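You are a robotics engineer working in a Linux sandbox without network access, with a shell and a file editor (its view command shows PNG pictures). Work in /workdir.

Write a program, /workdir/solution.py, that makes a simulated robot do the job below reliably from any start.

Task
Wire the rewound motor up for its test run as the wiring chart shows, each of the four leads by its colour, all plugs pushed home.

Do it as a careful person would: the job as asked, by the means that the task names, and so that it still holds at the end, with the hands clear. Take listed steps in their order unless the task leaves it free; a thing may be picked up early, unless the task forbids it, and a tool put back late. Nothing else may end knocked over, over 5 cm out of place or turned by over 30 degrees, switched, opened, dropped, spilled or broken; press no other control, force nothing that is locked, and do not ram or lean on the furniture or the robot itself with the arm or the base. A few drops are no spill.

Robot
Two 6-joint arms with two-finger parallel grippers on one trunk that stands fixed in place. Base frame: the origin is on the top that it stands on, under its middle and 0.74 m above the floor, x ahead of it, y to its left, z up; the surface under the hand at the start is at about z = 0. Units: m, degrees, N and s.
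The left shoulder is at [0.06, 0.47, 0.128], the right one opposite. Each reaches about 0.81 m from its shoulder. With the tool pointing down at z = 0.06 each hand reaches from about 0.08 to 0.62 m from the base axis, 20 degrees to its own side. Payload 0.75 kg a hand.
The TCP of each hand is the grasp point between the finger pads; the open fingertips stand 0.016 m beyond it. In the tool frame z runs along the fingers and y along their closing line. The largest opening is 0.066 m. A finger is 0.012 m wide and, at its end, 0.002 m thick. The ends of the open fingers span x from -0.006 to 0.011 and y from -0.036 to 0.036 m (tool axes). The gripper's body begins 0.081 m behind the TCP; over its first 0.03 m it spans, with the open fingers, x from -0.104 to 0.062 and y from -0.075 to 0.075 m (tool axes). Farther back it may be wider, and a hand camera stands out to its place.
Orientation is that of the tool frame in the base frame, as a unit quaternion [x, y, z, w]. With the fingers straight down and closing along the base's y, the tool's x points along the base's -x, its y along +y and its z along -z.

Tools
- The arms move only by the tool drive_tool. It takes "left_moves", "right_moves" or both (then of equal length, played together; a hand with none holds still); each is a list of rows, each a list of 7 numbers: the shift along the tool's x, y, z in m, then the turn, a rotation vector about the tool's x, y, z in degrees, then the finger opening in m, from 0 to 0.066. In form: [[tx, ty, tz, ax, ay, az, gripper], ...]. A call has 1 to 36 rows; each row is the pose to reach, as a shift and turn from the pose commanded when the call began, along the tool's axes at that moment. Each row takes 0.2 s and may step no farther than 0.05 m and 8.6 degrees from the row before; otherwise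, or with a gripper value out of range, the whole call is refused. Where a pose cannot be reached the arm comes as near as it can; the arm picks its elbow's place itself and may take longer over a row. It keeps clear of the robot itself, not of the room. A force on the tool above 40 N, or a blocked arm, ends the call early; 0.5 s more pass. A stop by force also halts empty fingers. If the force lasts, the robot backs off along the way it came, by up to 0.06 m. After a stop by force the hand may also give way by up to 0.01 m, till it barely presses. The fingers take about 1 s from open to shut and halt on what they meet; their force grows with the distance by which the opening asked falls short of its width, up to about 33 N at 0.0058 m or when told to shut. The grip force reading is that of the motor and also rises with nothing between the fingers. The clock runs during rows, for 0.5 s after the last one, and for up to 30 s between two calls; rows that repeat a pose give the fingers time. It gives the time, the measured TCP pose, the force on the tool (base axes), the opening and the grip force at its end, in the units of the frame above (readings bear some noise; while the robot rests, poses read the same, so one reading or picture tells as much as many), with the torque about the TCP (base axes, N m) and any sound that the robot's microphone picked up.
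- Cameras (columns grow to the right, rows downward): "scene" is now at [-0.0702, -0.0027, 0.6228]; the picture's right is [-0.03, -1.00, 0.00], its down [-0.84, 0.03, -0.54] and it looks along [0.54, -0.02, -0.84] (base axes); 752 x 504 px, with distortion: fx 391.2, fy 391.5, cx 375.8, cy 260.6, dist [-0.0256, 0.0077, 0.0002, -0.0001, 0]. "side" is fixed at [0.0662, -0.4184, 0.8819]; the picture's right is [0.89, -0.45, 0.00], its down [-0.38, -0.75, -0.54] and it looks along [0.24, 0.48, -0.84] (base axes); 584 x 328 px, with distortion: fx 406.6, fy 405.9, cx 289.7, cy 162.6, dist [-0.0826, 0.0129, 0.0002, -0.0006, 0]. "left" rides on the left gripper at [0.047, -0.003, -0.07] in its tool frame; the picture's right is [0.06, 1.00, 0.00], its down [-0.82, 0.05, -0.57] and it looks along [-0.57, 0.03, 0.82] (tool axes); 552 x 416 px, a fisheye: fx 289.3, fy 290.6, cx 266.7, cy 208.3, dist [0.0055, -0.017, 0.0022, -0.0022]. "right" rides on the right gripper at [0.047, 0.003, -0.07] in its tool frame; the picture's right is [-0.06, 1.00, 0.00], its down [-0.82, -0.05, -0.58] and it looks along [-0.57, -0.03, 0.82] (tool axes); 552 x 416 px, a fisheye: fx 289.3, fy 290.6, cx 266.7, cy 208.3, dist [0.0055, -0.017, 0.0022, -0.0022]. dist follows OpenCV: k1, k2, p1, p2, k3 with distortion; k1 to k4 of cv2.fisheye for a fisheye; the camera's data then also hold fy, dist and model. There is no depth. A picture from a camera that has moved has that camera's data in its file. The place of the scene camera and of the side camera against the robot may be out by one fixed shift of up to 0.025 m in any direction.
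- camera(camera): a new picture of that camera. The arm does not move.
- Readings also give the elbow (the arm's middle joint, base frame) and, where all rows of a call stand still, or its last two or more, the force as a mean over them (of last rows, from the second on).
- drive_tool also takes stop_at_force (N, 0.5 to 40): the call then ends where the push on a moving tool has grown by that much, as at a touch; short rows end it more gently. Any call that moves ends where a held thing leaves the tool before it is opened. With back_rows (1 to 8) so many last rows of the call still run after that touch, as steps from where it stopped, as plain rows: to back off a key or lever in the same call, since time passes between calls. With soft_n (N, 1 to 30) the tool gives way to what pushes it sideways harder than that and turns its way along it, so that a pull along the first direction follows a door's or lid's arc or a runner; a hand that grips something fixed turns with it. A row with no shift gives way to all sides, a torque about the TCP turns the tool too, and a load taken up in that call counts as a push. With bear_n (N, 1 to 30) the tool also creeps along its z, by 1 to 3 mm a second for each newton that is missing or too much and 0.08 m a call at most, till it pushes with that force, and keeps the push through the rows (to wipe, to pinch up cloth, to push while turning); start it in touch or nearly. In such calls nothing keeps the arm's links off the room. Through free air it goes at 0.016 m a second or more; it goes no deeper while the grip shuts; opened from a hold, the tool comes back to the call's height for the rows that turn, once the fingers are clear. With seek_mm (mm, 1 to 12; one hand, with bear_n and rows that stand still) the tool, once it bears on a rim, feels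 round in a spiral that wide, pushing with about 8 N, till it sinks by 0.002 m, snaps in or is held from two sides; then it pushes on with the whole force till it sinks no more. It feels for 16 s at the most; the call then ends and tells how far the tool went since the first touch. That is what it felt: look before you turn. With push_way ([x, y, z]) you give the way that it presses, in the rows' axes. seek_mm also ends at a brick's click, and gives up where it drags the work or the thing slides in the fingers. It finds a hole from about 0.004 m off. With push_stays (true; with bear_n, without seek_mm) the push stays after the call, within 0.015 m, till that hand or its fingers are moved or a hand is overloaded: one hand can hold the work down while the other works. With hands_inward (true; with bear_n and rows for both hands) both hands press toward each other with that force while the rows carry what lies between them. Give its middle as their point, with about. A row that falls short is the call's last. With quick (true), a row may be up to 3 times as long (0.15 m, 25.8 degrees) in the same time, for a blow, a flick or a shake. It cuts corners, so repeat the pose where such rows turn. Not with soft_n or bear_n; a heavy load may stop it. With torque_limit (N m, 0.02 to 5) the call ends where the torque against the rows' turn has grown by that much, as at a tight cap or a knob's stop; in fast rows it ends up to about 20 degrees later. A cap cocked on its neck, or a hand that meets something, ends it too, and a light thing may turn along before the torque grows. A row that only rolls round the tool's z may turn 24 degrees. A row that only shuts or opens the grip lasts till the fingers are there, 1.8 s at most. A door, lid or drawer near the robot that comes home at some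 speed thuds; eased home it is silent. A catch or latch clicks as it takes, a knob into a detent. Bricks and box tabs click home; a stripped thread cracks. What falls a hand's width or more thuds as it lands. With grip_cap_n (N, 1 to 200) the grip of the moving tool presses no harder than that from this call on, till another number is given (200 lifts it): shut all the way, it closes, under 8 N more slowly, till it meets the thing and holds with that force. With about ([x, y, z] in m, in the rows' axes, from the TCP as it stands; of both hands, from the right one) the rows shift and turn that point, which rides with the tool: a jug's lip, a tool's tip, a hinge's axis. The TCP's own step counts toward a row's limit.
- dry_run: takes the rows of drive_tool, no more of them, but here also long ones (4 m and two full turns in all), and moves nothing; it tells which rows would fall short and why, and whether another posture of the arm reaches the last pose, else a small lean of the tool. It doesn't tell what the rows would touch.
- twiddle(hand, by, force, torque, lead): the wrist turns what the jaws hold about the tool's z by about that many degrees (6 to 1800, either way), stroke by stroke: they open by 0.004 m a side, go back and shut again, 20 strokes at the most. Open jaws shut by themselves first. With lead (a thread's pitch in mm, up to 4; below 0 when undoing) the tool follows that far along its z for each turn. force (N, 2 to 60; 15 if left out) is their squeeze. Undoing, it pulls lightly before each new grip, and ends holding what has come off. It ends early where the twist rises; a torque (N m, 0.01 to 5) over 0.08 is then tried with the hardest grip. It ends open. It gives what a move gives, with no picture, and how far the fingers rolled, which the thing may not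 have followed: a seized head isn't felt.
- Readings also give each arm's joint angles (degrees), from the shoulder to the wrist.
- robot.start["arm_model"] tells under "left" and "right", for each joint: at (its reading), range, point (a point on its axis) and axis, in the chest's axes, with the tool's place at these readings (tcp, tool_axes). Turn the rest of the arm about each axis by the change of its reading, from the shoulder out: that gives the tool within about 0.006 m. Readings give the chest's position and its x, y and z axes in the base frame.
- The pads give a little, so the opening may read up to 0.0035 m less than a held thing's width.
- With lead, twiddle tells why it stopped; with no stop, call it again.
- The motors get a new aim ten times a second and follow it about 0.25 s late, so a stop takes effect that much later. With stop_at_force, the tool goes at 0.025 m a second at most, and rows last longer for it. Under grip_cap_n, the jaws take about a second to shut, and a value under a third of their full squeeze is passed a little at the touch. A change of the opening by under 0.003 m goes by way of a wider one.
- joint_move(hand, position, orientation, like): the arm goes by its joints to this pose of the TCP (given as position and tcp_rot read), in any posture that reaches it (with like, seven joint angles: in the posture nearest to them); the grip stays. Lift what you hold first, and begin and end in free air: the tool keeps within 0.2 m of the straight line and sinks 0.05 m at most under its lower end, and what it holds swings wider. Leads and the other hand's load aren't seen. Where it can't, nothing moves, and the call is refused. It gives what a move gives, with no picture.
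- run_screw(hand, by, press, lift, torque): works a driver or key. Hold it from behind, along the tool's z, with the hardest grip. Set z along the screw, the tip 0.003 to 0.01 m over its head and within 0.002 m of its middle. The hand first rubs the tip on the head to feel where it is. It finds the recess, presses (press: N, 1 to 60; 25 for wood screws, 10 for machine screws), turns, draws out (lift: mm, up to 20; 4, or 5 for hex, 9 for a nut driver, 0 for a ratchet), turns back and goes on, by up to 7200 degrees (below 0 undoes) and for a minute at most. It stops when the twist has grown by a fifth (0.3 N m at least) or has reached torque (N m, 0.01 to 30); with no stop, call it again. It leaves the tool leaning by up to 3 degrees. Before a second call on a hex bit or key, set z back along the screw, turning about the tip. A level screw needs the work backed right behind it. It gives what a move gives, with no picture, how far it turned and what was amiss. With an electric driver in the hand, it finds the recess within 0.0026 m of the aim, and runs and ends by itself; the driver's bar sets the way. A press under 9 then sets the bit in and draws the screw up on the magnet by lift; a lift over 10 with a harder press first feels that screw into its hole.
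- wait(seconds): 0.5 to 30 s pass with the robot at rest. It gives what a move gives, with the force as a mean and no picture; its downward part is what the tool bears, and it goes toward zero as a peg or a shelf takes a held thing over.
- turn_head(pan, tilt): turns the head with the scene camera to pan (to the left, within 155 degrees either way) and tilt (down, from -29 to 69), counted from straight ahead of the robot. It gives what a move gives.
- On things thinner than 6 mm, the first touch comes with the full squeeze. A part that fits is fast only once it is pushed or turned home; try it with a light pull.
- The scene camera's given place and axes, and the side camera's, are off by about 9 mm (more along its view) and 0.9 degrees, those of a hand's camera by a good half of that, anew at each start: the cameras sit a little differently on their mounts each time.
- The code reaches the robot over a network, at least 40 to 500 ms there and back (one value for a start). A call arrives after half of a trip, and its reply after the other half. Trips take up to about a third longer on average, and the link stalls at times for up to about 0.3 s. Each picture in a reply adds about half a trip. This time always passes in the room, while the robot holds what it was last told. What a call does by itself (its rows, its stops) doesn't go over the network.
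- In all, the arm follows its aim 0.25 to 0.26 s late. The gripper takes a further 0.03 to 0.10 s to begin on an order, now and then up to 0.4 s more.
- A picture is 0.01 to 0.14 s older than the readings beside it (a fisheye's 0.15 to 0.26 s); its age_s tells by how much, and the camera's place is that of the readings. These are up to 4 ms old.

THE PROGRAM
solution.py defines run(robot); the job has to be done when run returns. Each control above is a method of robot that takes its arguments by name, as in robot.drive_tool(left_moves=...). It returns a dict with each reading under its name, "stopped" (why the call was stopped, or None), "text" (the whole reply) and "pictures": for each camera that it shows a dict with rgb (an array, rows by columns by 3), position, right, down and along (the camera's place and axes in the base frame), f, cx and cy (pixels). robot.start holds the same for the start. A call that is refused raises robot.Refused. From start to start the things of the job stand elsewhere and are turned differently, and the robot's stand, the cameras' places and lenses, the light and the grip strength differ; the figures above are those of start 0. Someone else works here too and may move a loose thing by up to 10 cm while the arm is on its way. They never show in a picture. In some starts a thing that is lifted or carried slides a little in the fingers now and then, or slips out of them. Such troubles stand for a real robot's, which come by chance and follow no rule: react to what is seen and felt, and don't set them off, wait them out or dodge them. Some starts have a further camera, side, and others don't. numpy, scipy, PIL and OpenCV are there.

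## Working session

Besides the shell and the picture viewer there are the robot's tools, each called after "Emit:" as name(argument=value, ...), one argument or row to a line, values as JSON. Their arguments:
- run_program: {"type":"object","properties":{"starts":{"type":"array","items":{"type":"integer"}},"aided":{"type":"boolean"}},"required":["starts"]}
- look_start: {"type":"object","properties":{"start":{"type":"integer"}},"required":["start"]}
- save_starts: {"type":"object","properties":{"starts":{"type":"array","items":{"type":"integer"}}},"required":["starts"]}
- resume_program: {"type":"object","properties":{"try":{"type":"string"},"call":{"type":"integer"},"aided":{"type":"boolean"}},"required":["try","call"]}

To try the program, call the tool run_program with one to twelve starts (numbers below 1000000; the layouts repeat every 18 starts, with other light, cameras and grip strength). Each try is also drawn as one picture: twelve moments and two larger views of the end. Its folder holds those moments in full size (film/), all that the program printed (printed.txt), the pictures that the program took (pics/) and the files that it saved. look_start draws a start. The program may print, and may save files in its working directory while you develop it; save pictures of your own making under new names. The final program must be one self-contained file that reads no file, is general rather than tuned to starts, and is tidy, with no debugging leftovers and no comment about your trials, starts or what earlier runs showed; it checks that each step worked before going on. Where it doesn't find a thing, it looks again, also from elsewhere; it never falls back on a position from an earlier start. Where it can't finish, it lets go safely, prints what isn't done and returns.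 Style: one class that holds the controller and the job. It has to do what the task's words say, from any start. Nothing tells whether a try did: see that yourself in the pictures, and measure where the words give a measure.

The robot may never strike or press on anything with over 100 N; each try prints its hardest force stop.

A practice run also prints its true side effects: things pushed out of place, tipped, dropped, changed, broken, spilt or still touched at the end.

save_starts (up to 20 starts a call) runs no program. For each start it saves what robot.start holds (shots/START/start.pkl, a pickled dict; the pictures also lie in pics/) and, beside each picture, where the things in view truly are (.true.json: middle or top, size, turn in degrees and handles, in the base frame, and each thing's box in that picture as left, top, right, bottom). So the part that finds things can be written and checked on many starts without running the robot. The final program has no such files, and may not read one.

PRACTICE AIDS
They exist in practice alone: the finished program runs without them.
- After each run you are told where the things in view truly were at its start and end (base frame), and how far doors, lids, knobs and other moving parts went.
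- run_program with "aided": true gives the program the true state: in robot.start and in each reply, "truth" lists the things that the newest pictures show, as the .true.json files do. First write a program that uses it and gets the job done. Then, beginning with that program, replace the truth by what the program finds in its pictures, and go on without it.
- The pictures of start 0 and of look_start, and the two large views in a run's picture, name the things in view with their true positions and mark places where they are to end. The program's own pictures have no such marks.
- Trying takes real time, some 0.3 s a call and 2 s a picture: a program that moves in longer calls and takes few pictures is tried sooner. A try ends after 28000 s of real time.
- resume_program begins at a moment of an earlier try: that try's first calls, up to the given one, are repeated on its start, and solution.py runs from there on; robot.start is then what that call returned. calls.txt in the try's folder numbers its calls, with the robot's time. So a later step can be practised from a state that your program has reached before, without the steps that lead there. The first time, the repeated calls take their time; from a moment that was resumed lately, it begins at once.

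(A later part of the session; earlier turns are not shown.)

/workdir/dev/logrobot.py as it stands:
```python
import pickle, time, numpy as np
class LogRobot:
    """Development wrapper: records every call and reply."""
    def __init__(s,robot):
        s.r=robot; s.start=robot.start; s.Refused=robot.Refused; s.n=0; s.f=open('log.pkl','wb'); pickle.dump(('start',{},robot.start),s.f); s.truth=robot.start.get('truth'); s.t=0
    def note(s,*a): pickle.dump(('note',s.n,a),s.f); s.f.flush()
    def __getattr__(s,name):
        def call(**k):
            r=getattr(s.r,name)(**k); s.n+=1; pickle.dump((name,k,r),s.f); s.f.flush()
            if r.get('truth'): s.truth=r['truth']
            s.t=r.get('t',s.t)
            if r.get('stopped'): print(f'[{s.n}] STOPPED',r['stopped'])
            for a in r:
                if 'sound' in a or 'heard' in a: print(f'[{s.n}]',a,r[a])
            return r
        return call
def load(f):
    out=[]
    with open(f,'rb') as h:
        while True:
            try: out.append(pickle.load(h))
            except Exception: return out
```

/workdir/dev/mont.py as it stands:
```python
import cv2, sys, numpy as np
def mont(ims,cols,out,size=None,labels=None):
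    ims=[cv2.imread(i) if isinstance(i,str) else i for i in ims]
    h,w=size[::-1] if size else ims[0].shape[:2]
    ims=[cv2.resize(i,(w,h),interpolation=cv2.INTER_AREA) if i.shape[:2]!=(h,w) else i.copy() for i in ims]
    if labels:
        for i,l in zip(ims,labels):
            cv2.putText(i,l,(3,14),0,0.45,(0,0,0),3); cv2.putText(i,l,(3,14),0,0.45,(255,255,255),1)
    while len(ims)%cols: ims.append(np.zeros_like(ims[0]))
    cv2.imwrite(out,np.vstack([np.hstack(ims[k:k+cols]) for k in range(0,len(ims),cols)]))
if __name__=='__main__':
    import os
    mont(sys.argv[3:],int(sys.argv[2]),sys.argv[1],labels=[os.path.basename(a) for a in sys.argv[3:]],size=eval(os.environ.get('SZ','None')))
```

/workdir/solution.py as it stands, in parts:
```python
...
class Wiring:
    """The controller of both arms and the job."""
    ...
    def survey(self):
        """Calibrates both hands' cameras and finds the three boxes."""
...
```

View /workdir/v/lay.png

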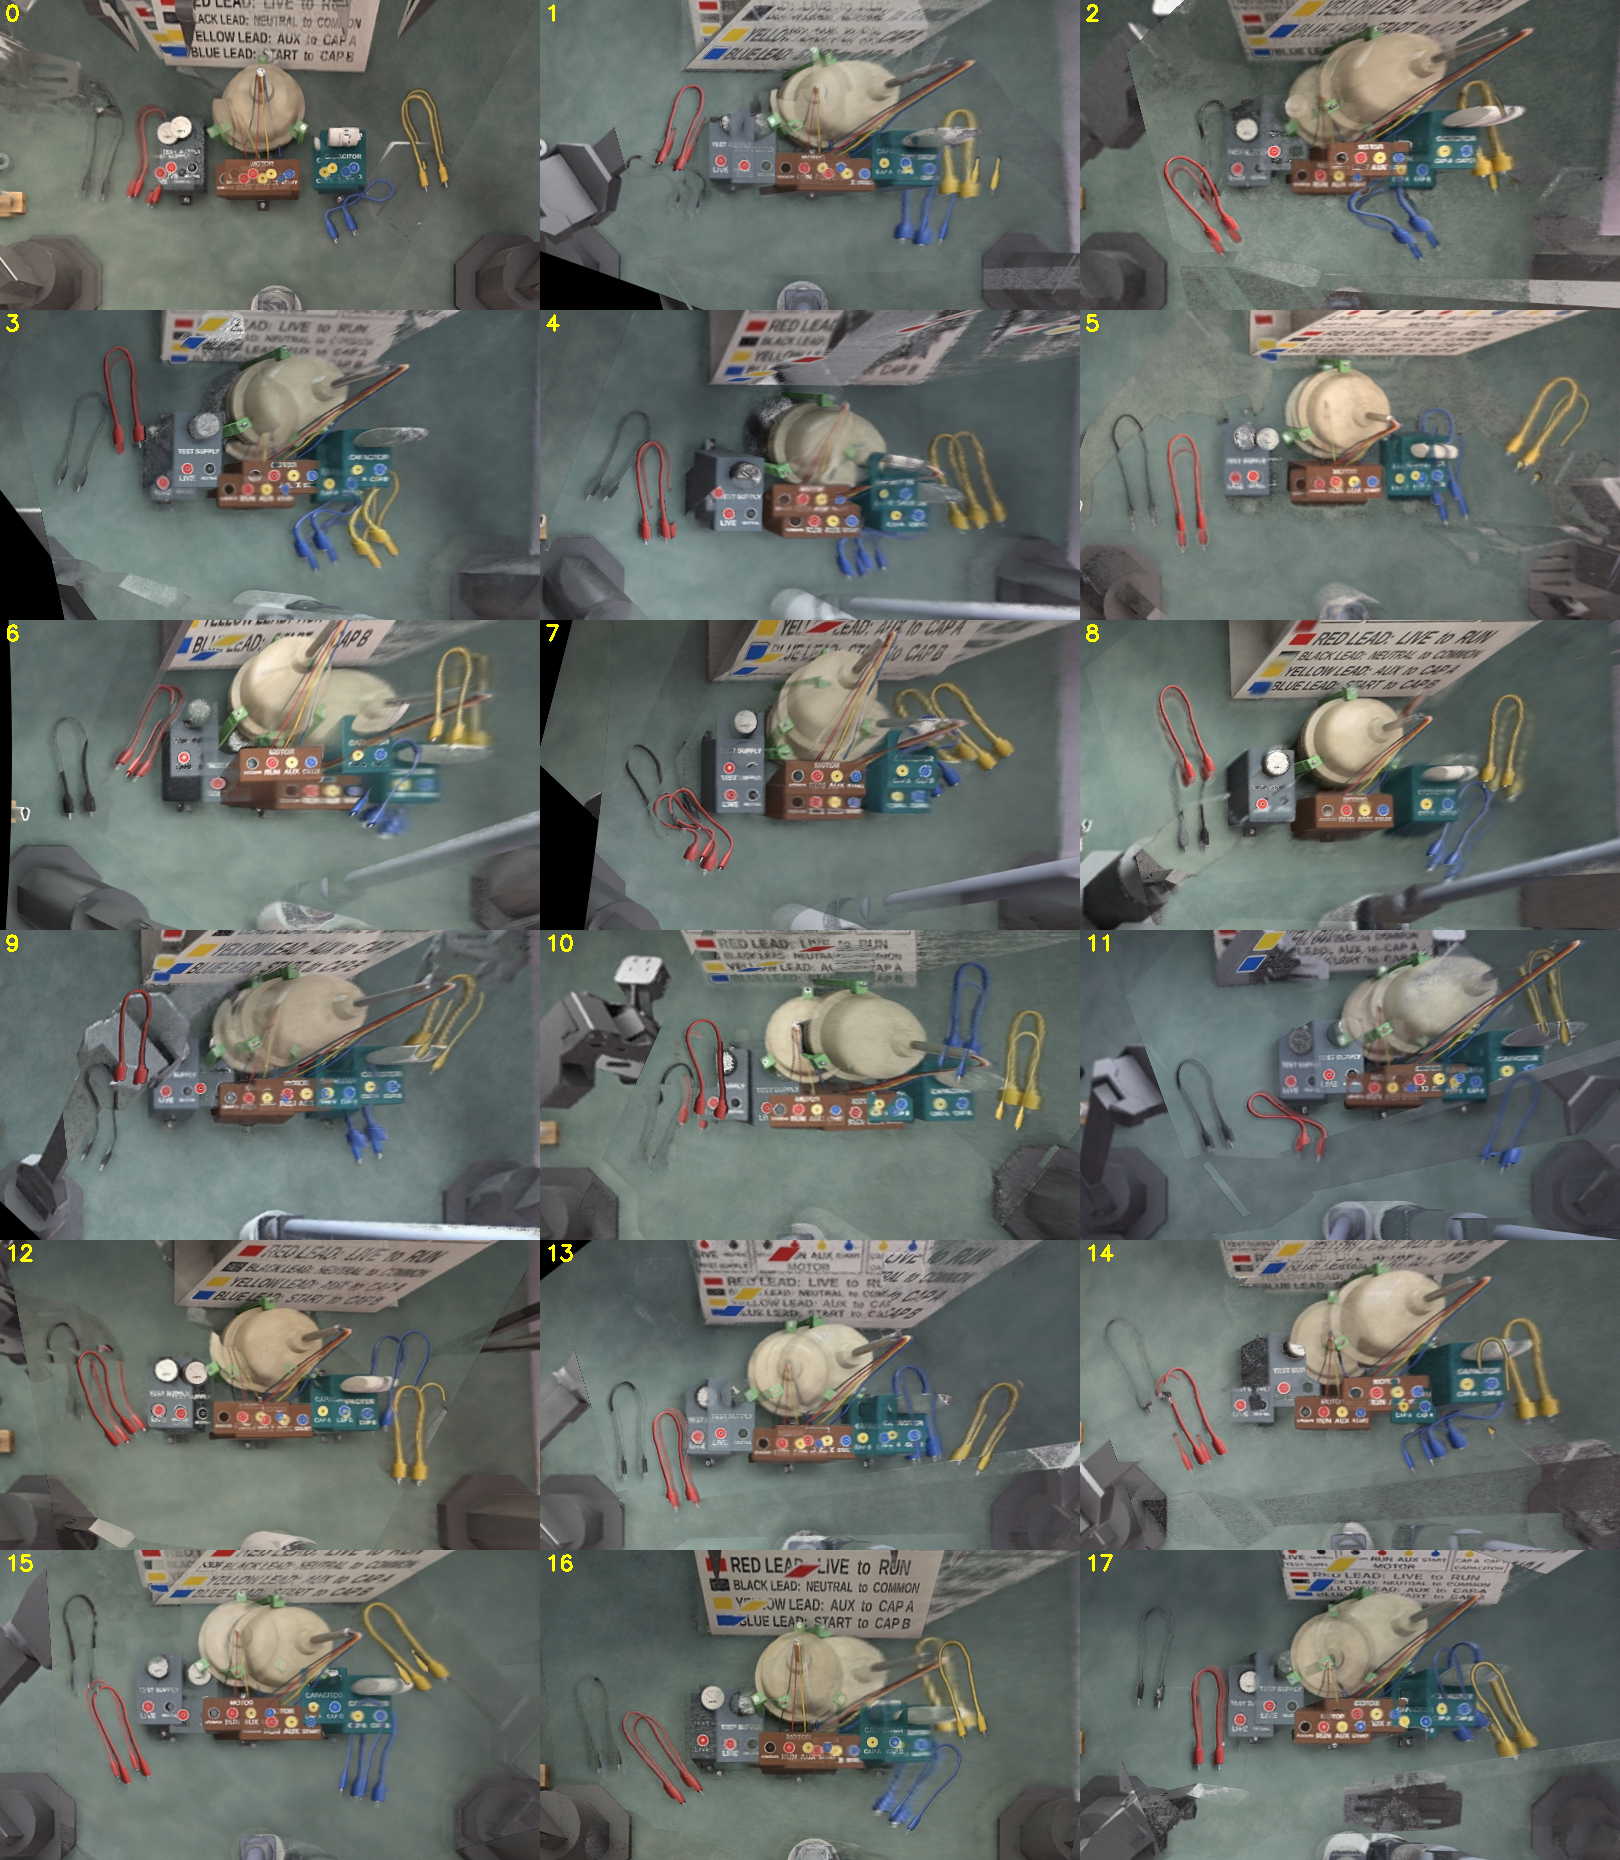

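```bash
cd /workdir && P=runs/006_start17/pics; python3 dev/mont.py v/m1.png 3 $P/002_left.png $P/005_left.png $P/009_left.png $P/012_left.png $P/016_left.png $P/003_right.png $P/006_right.png $P/010_right.png $P/013_right.png; cat > dev/replay.py <<'E'
import sys; sys.path.insert(0,'/workdir/dev'); sys.path.insert(0,'/workdir')
from logrobot import load
class End(BaseException): pass
class Replay:
    """Feeds logged replies back in order."""
    class Refused(Exception): pass
    def __init__(s,run):
        L=load(f'/workdir/runs/{run}/log.pkl'); s.start=L[0][2]; s.L=[l for l in L[1:] if l[0]!='note']; s.notes=[l for l in L if l[0]=='note']; s.n=0; s.truth=s.start.get('truth')
    def note(s,*a): pass
    def __getattr__(s,name):
        def call(**k):
            if s.n>=len(s.L) or s.L[s.n][0]!=name: raise End(s.n,name)
            r=s.L[s.n][2]; s.n+=1
            if r.get('truth'): s.truth=r['truth']
            return r
        return call
E
cat > dev/t14.py <<'E'
from replay import *
from solution import *
import solution
np.set_printoptions(precision=3,suppress=True,linewidth=200)
fr=solution.find_rings
def f(v):
    R=fr(v); print([(r.colour,r.place[:2].round(3).tolist()) for r in R]); return R
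solution.find_rings=f
r=Replay('006_start17'); w=Wiring(r); w.survey(); print(w.lids.keys())
a=w.arms[0]; print(np.degrees(a.limits),a.points,a.axes,np.degrees(a.zero),a.home,a.mount,sep='\n')
E
python3 dev/t14.py
```

```text
[('yellow', [0.256, -0.015]), ('yellow', [0.269, -0.15]), ('red', [0.256, 0.024]), ('blue', [0.256, -0.054]), ('black', [0.256, 0.063]), ('red', [0.268, 0.192]), ('black', [0.268, 0.15])]
[('red', [0.27, 0.221])]
[('yellow', [0.268, -0.127]), ('yellow', [0.252, -0.004]), ('blue', [0.269, -0.17]), ('blue', [0.253, -0.041]), ('black', [0.25, 0.069]), ('red', [0.251, 0.033]), ('black', [0.26, 0.154]), ('red', [0.258, 0.196])]
[]
[('yellow', [0.265, 0.006]), ('blue', [0.268, -0.034]), ('black', [0.26, 0.081]), ('red', [0.262, 0.044]), ('red', [0.264, 0.208]), ('black', [0.266, 0.167])]
[('yellow', [0.272, -0.123]), ('yellow', [0.269, -0.009]), ('blue', [0.267, -0.042]), ('blue', [0.27, -0.162]), ('black', [0.273, 0.06]), ('red', [0.271, 0.026])]
[('black', [0.28, 0.088]), ('red', [0.281, 0.051]), ('red', [0.29, 0.218]), ('black', [0.291, 0.175])]
[('yellow', [0.275, 0.017]), ('yellow', [0.289, -0.102]), ('blue', [0.29, -0.144]), ('blue', [0.276, -0.018]), ('red', [0.274, 0.053])]
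[('yellow', [0.293, -0.102]), ('yellow', [0.279, 0.019]), ('blue', [0.28, -0.017]), ('red', [0.279, 0.055]), ('blue', [0.293, -0.145]), ('black', [0.278, 0.091]), ('red', [0.289, 0.217]), ('black', [0.289, 0.176])]
dict_keys(['capacitor'])
[[-175.  175.]
 [-104.   70.]
 [   2.  178.]
 [-175.  175.]
 [-105.  126.]
 [-175.  175.]]
[[0.06  0.47  0.08 ]
 [0.06  0.47  0.128]
 [0.114 0.407 0.422]
 [0.239 0.26  0.475]
 [0.302 0.187 0.501]
 [0.301 0.187 0.396]]
[[ 0.     0.    -1.   ]
 [ 0.761  0.649  0.   ]
 [ 0.761  0.649  0.   ]
 [-0.627  0.735 -0.261]
 [ 0.761  0.649 -0.001]
 [ 0.008 -0.008  1.   ]]
[ 49.53   4.5   70.39   0.04 105.74  49.42]
[[-1.     0.001 -0.007  0.3  ]
 [ 0.001  1.     0.008  0.188]
 [ 0.007  0.008 -1.     0.301]
 [ 0.     0.     0.     1.   ]]
[[ 0.059 -0.816 -0.574  0.042]
 [ 0.998  0.047  0.036  0.003]
 [-0.003 -0.576  0.818 -0.073]
 [ 0.     0.     0.     1.   ]]
```

View /workdir/v/m1.png

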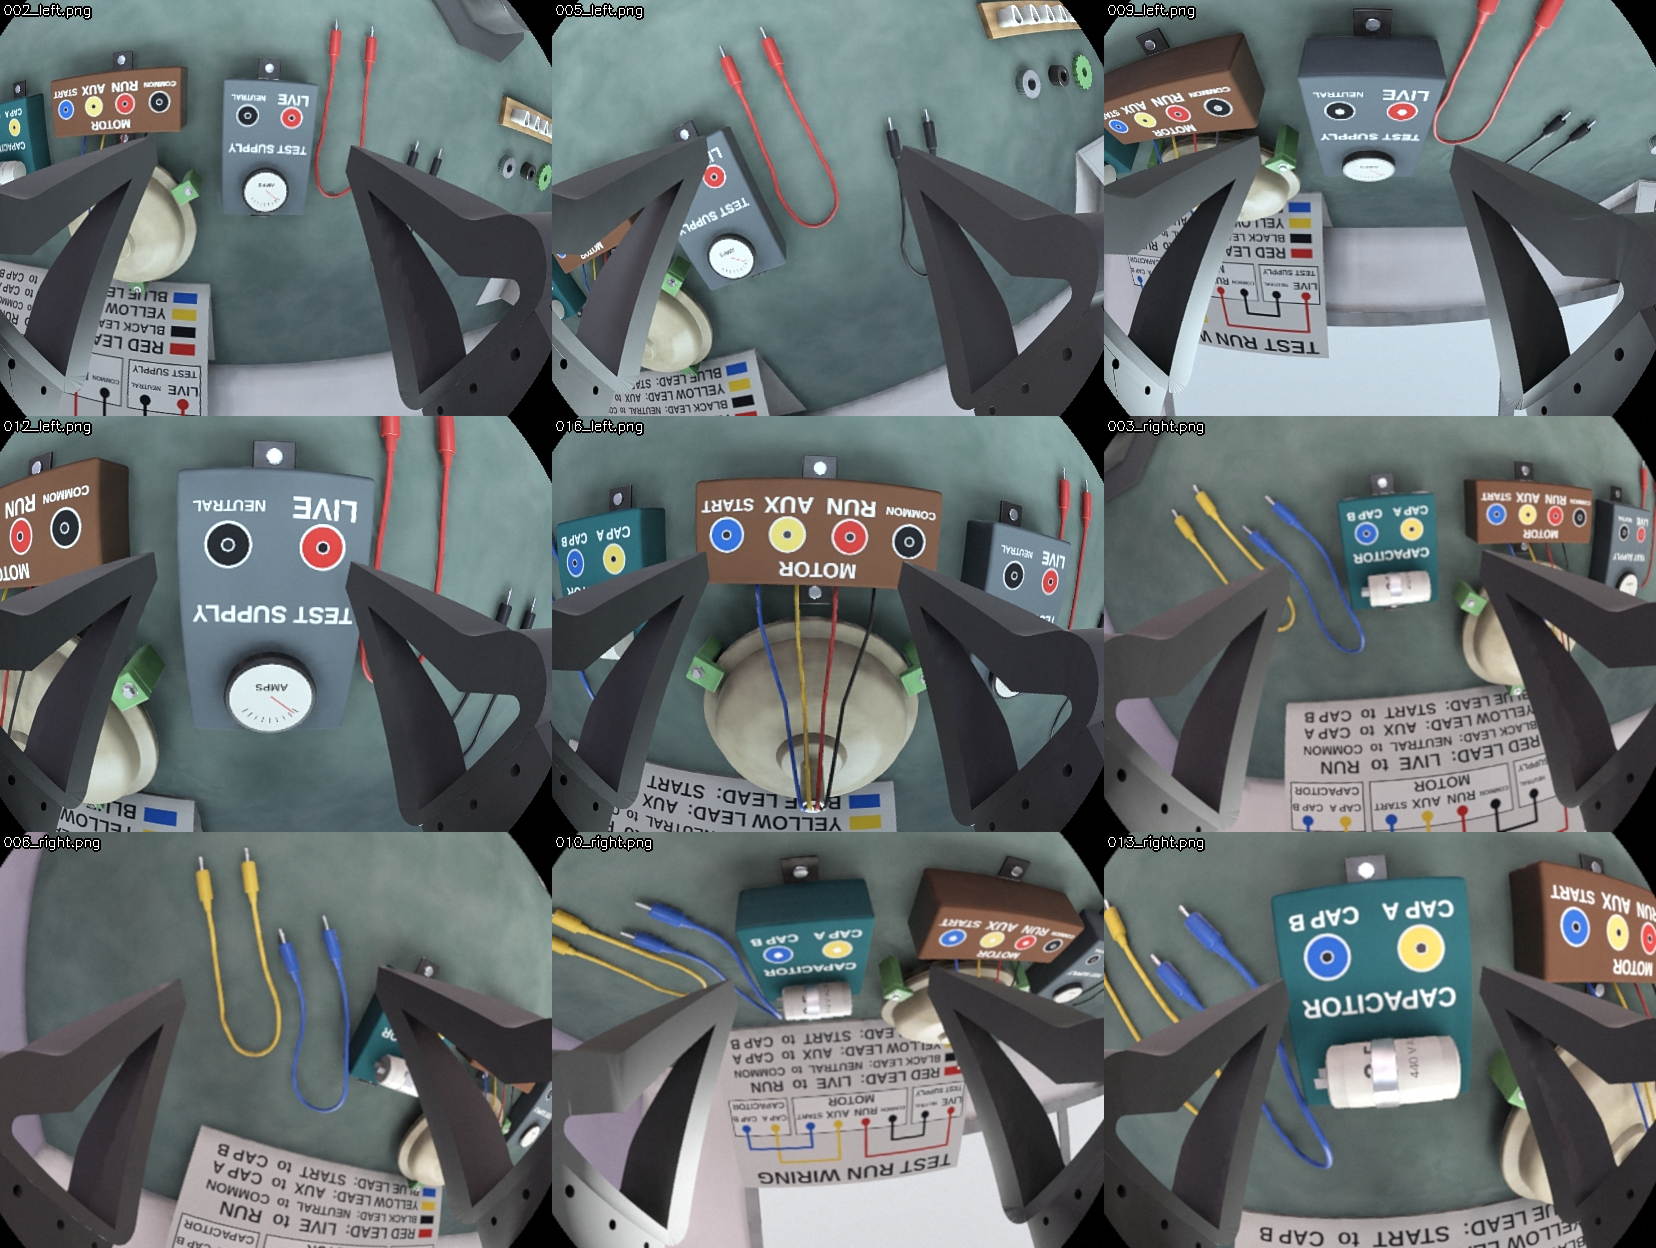

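View /workdir/v/hand.png

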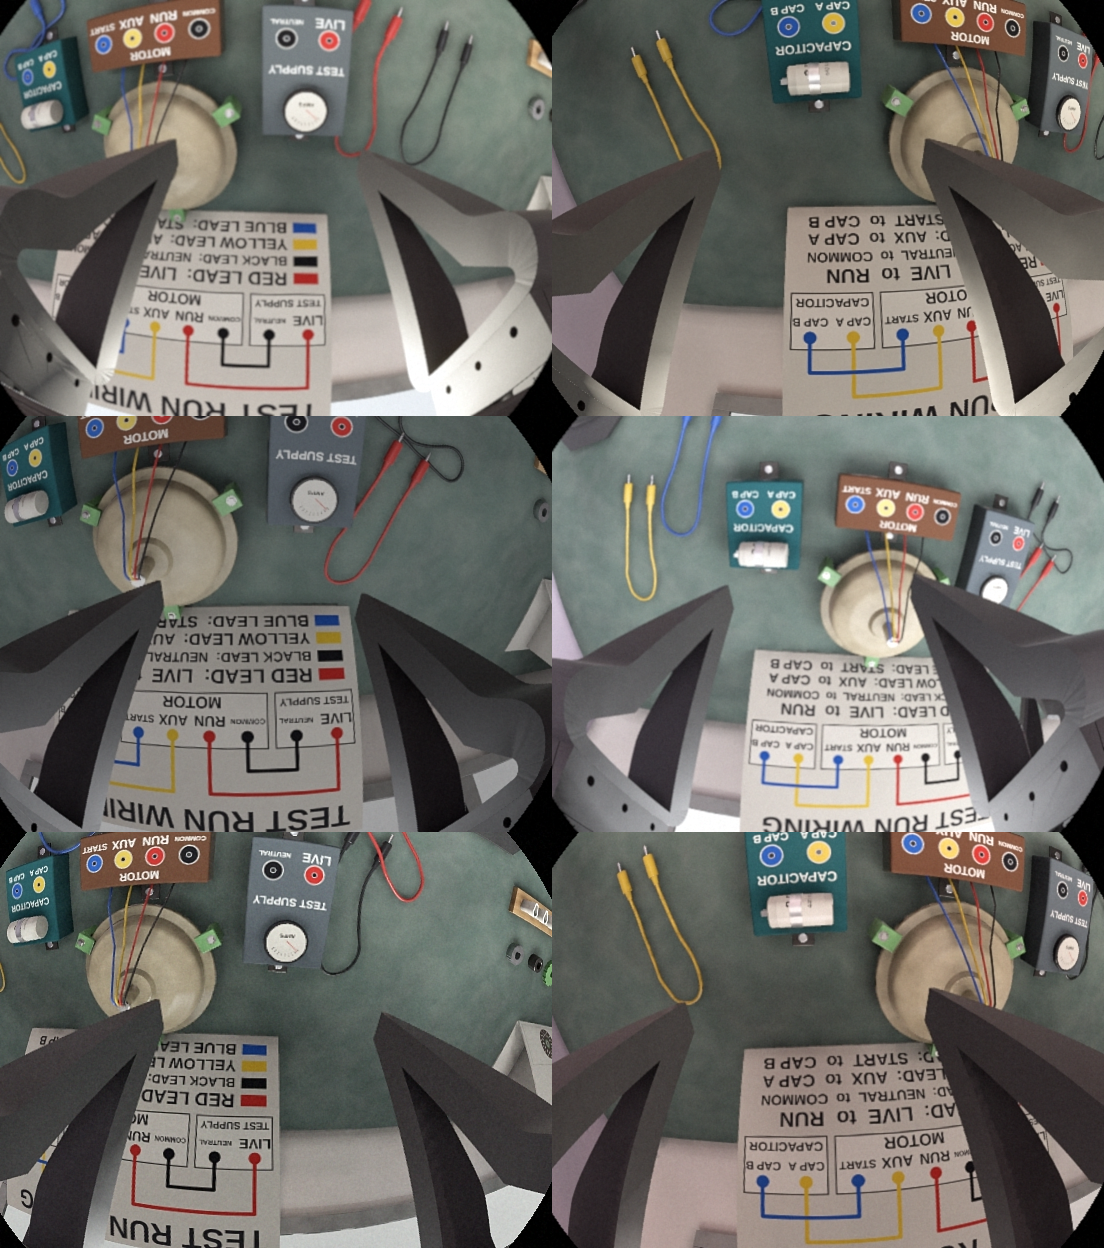

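```bash
cd /workdir && python3 - <<'E'
import sys,pickle,json,glob,numpy as np
for s in range(18):
    st=pickle.load(open(f'shots/{s}/start.pkl','rb'))
    T={}
    for f in glob.glob(f'shots/{s}/**/*.true.json',recursive=True):
        j=json.load(open(f)); j=j if isinstance(j,list) else j.get('things',j)
        for t in j: T[(t['name'],tuple(t['centre']))]=t
    print(s,st['left_position'],st['right_position'],[(t['name'][:12],t['centre'],t.get('yaw')) for t in T.values() if 'test' not in t['name'] and ('chart' in t['name'] or t['centre'][1]<0.57)])
print([t for t in T.values() if 'chart' in t['name']])
E
P=runs/006_start5/film; SZ="(800,540)" python3 dev/mont.py v/m1.png 2 $P/02_19s.png $P/04_39s.png $P/03_30s.png $P/11_92s.png
```

```text
0 [0.3196, 0.1534, 0.2603] [0.3337, -0.1181, 0.26] [('wiring chart', [0.613, 0.024, 0.133], -92.0)]
1 [0.3422, 0.0934, 0.2593] [0.2681, -0.1104, 0.2982] [('wiring chart', [0.613, 0.004, 0.133], -90.0)]
2 [0.3201, 0.1529, 0.2877] [0.3364, -0.1101, 0.2586] [('wiring chart', [0.609, -0.007, 0.133], -89.0)]
3 [0.3103, 0.1715, 0.2609] [0.3411, -0.0957, 0.2594] [('wiring chart', [0.612, -0.001, 0.133], -92.0)]
4 [0.3222, 0.1482, 0.2596] [0.3424, -0.0915, 0.259] [('wiring chart', [0.571, -0.007, 0.133], -90.0)]
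5 [0.3092, 0.1741, 0.2912] [0.2683, -0.1106, 0.2919] [('wiring chart', [0.614, -0.029, 0.133], -90.0)]
6 [0.3173, 0.1577, 0.2601] [0.3392, -0.1019, 0.2593] [('wiring chart', [0.613, 0.024, 0.133], -89.0)]
7 [0.3221, 0.148, 0.2606] [0.3303, -0.1283, 0.2601] [('wiring chart', [0.613, -0.027, 0.133], -90.0)]
8 [0.3185, 0.1559, 0.2601] [0.3378, -0.1062, 0.259] [('wiring chart', [0.562, 0.015, 0.133], -89.0)]
9 [0.3196, 0.154, 0.2601] [0.3246, -0.1421, 0.2603] [('wiring chart', [0.609, 0.036, 0.133], -90.0)]
10 [0.277, 0.087, 0.2834] [0.3097, -0.1718, 0.2599] [('wiring chart', [0.619, -0.02, 0.133], -90.0)]
11 [0.3488, 0.066, 0.2584] [0.307, -0.1775, 0.2606] [('wiring chart', [0.611, 0.046, 0.133], -88.0)]
12 [0.3177, 0.158, 0.2599] [0.3302, -0.1287, 0.2599] [('wiring chart', [0.604, -0.042, 0.133], -92.0)]
13 [0.313, 0.1661, 0.2604] [0.3281, -0.1345, 0.2599] [('wiring chart', [0.565, -0.007, 0.133], -91.0)]
14 [0.3265, 0.1388, 0.2599] [0.3424, -0.0916, 0.2595] [('wiring chart', [0.61, 0.025, 0.133], -89.0)]
15 [0.3174, 0.1582, 0.2881] [0.327, -0.1355, 0.2605] [('wiring chart', [0.608, 0.016, 0.133], -90.0)]
16 [0.3166, 0.1598, 0.2599] [0.3324, -0.1212, 0.2596] [('wiring chart', [0.561, -0.003, 0.133], -91.0)]
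17 [0.3005, 0.1879, 0.3009] [0.2691, -0.1082, 0.2912] [('wiring chart', [0.613, -0.088, 0.133], -91.0)]
[{'name': 'wiring chart', 'centre': [0.613, -0.088, 0.133], 'size': [0.42, 0.193, 0.265], 'yaw': -91.0, 'tilt': 0, 'foot_top_z': [0.0, 0.265], 'box': [-24, 195, 213, 409]}]
```

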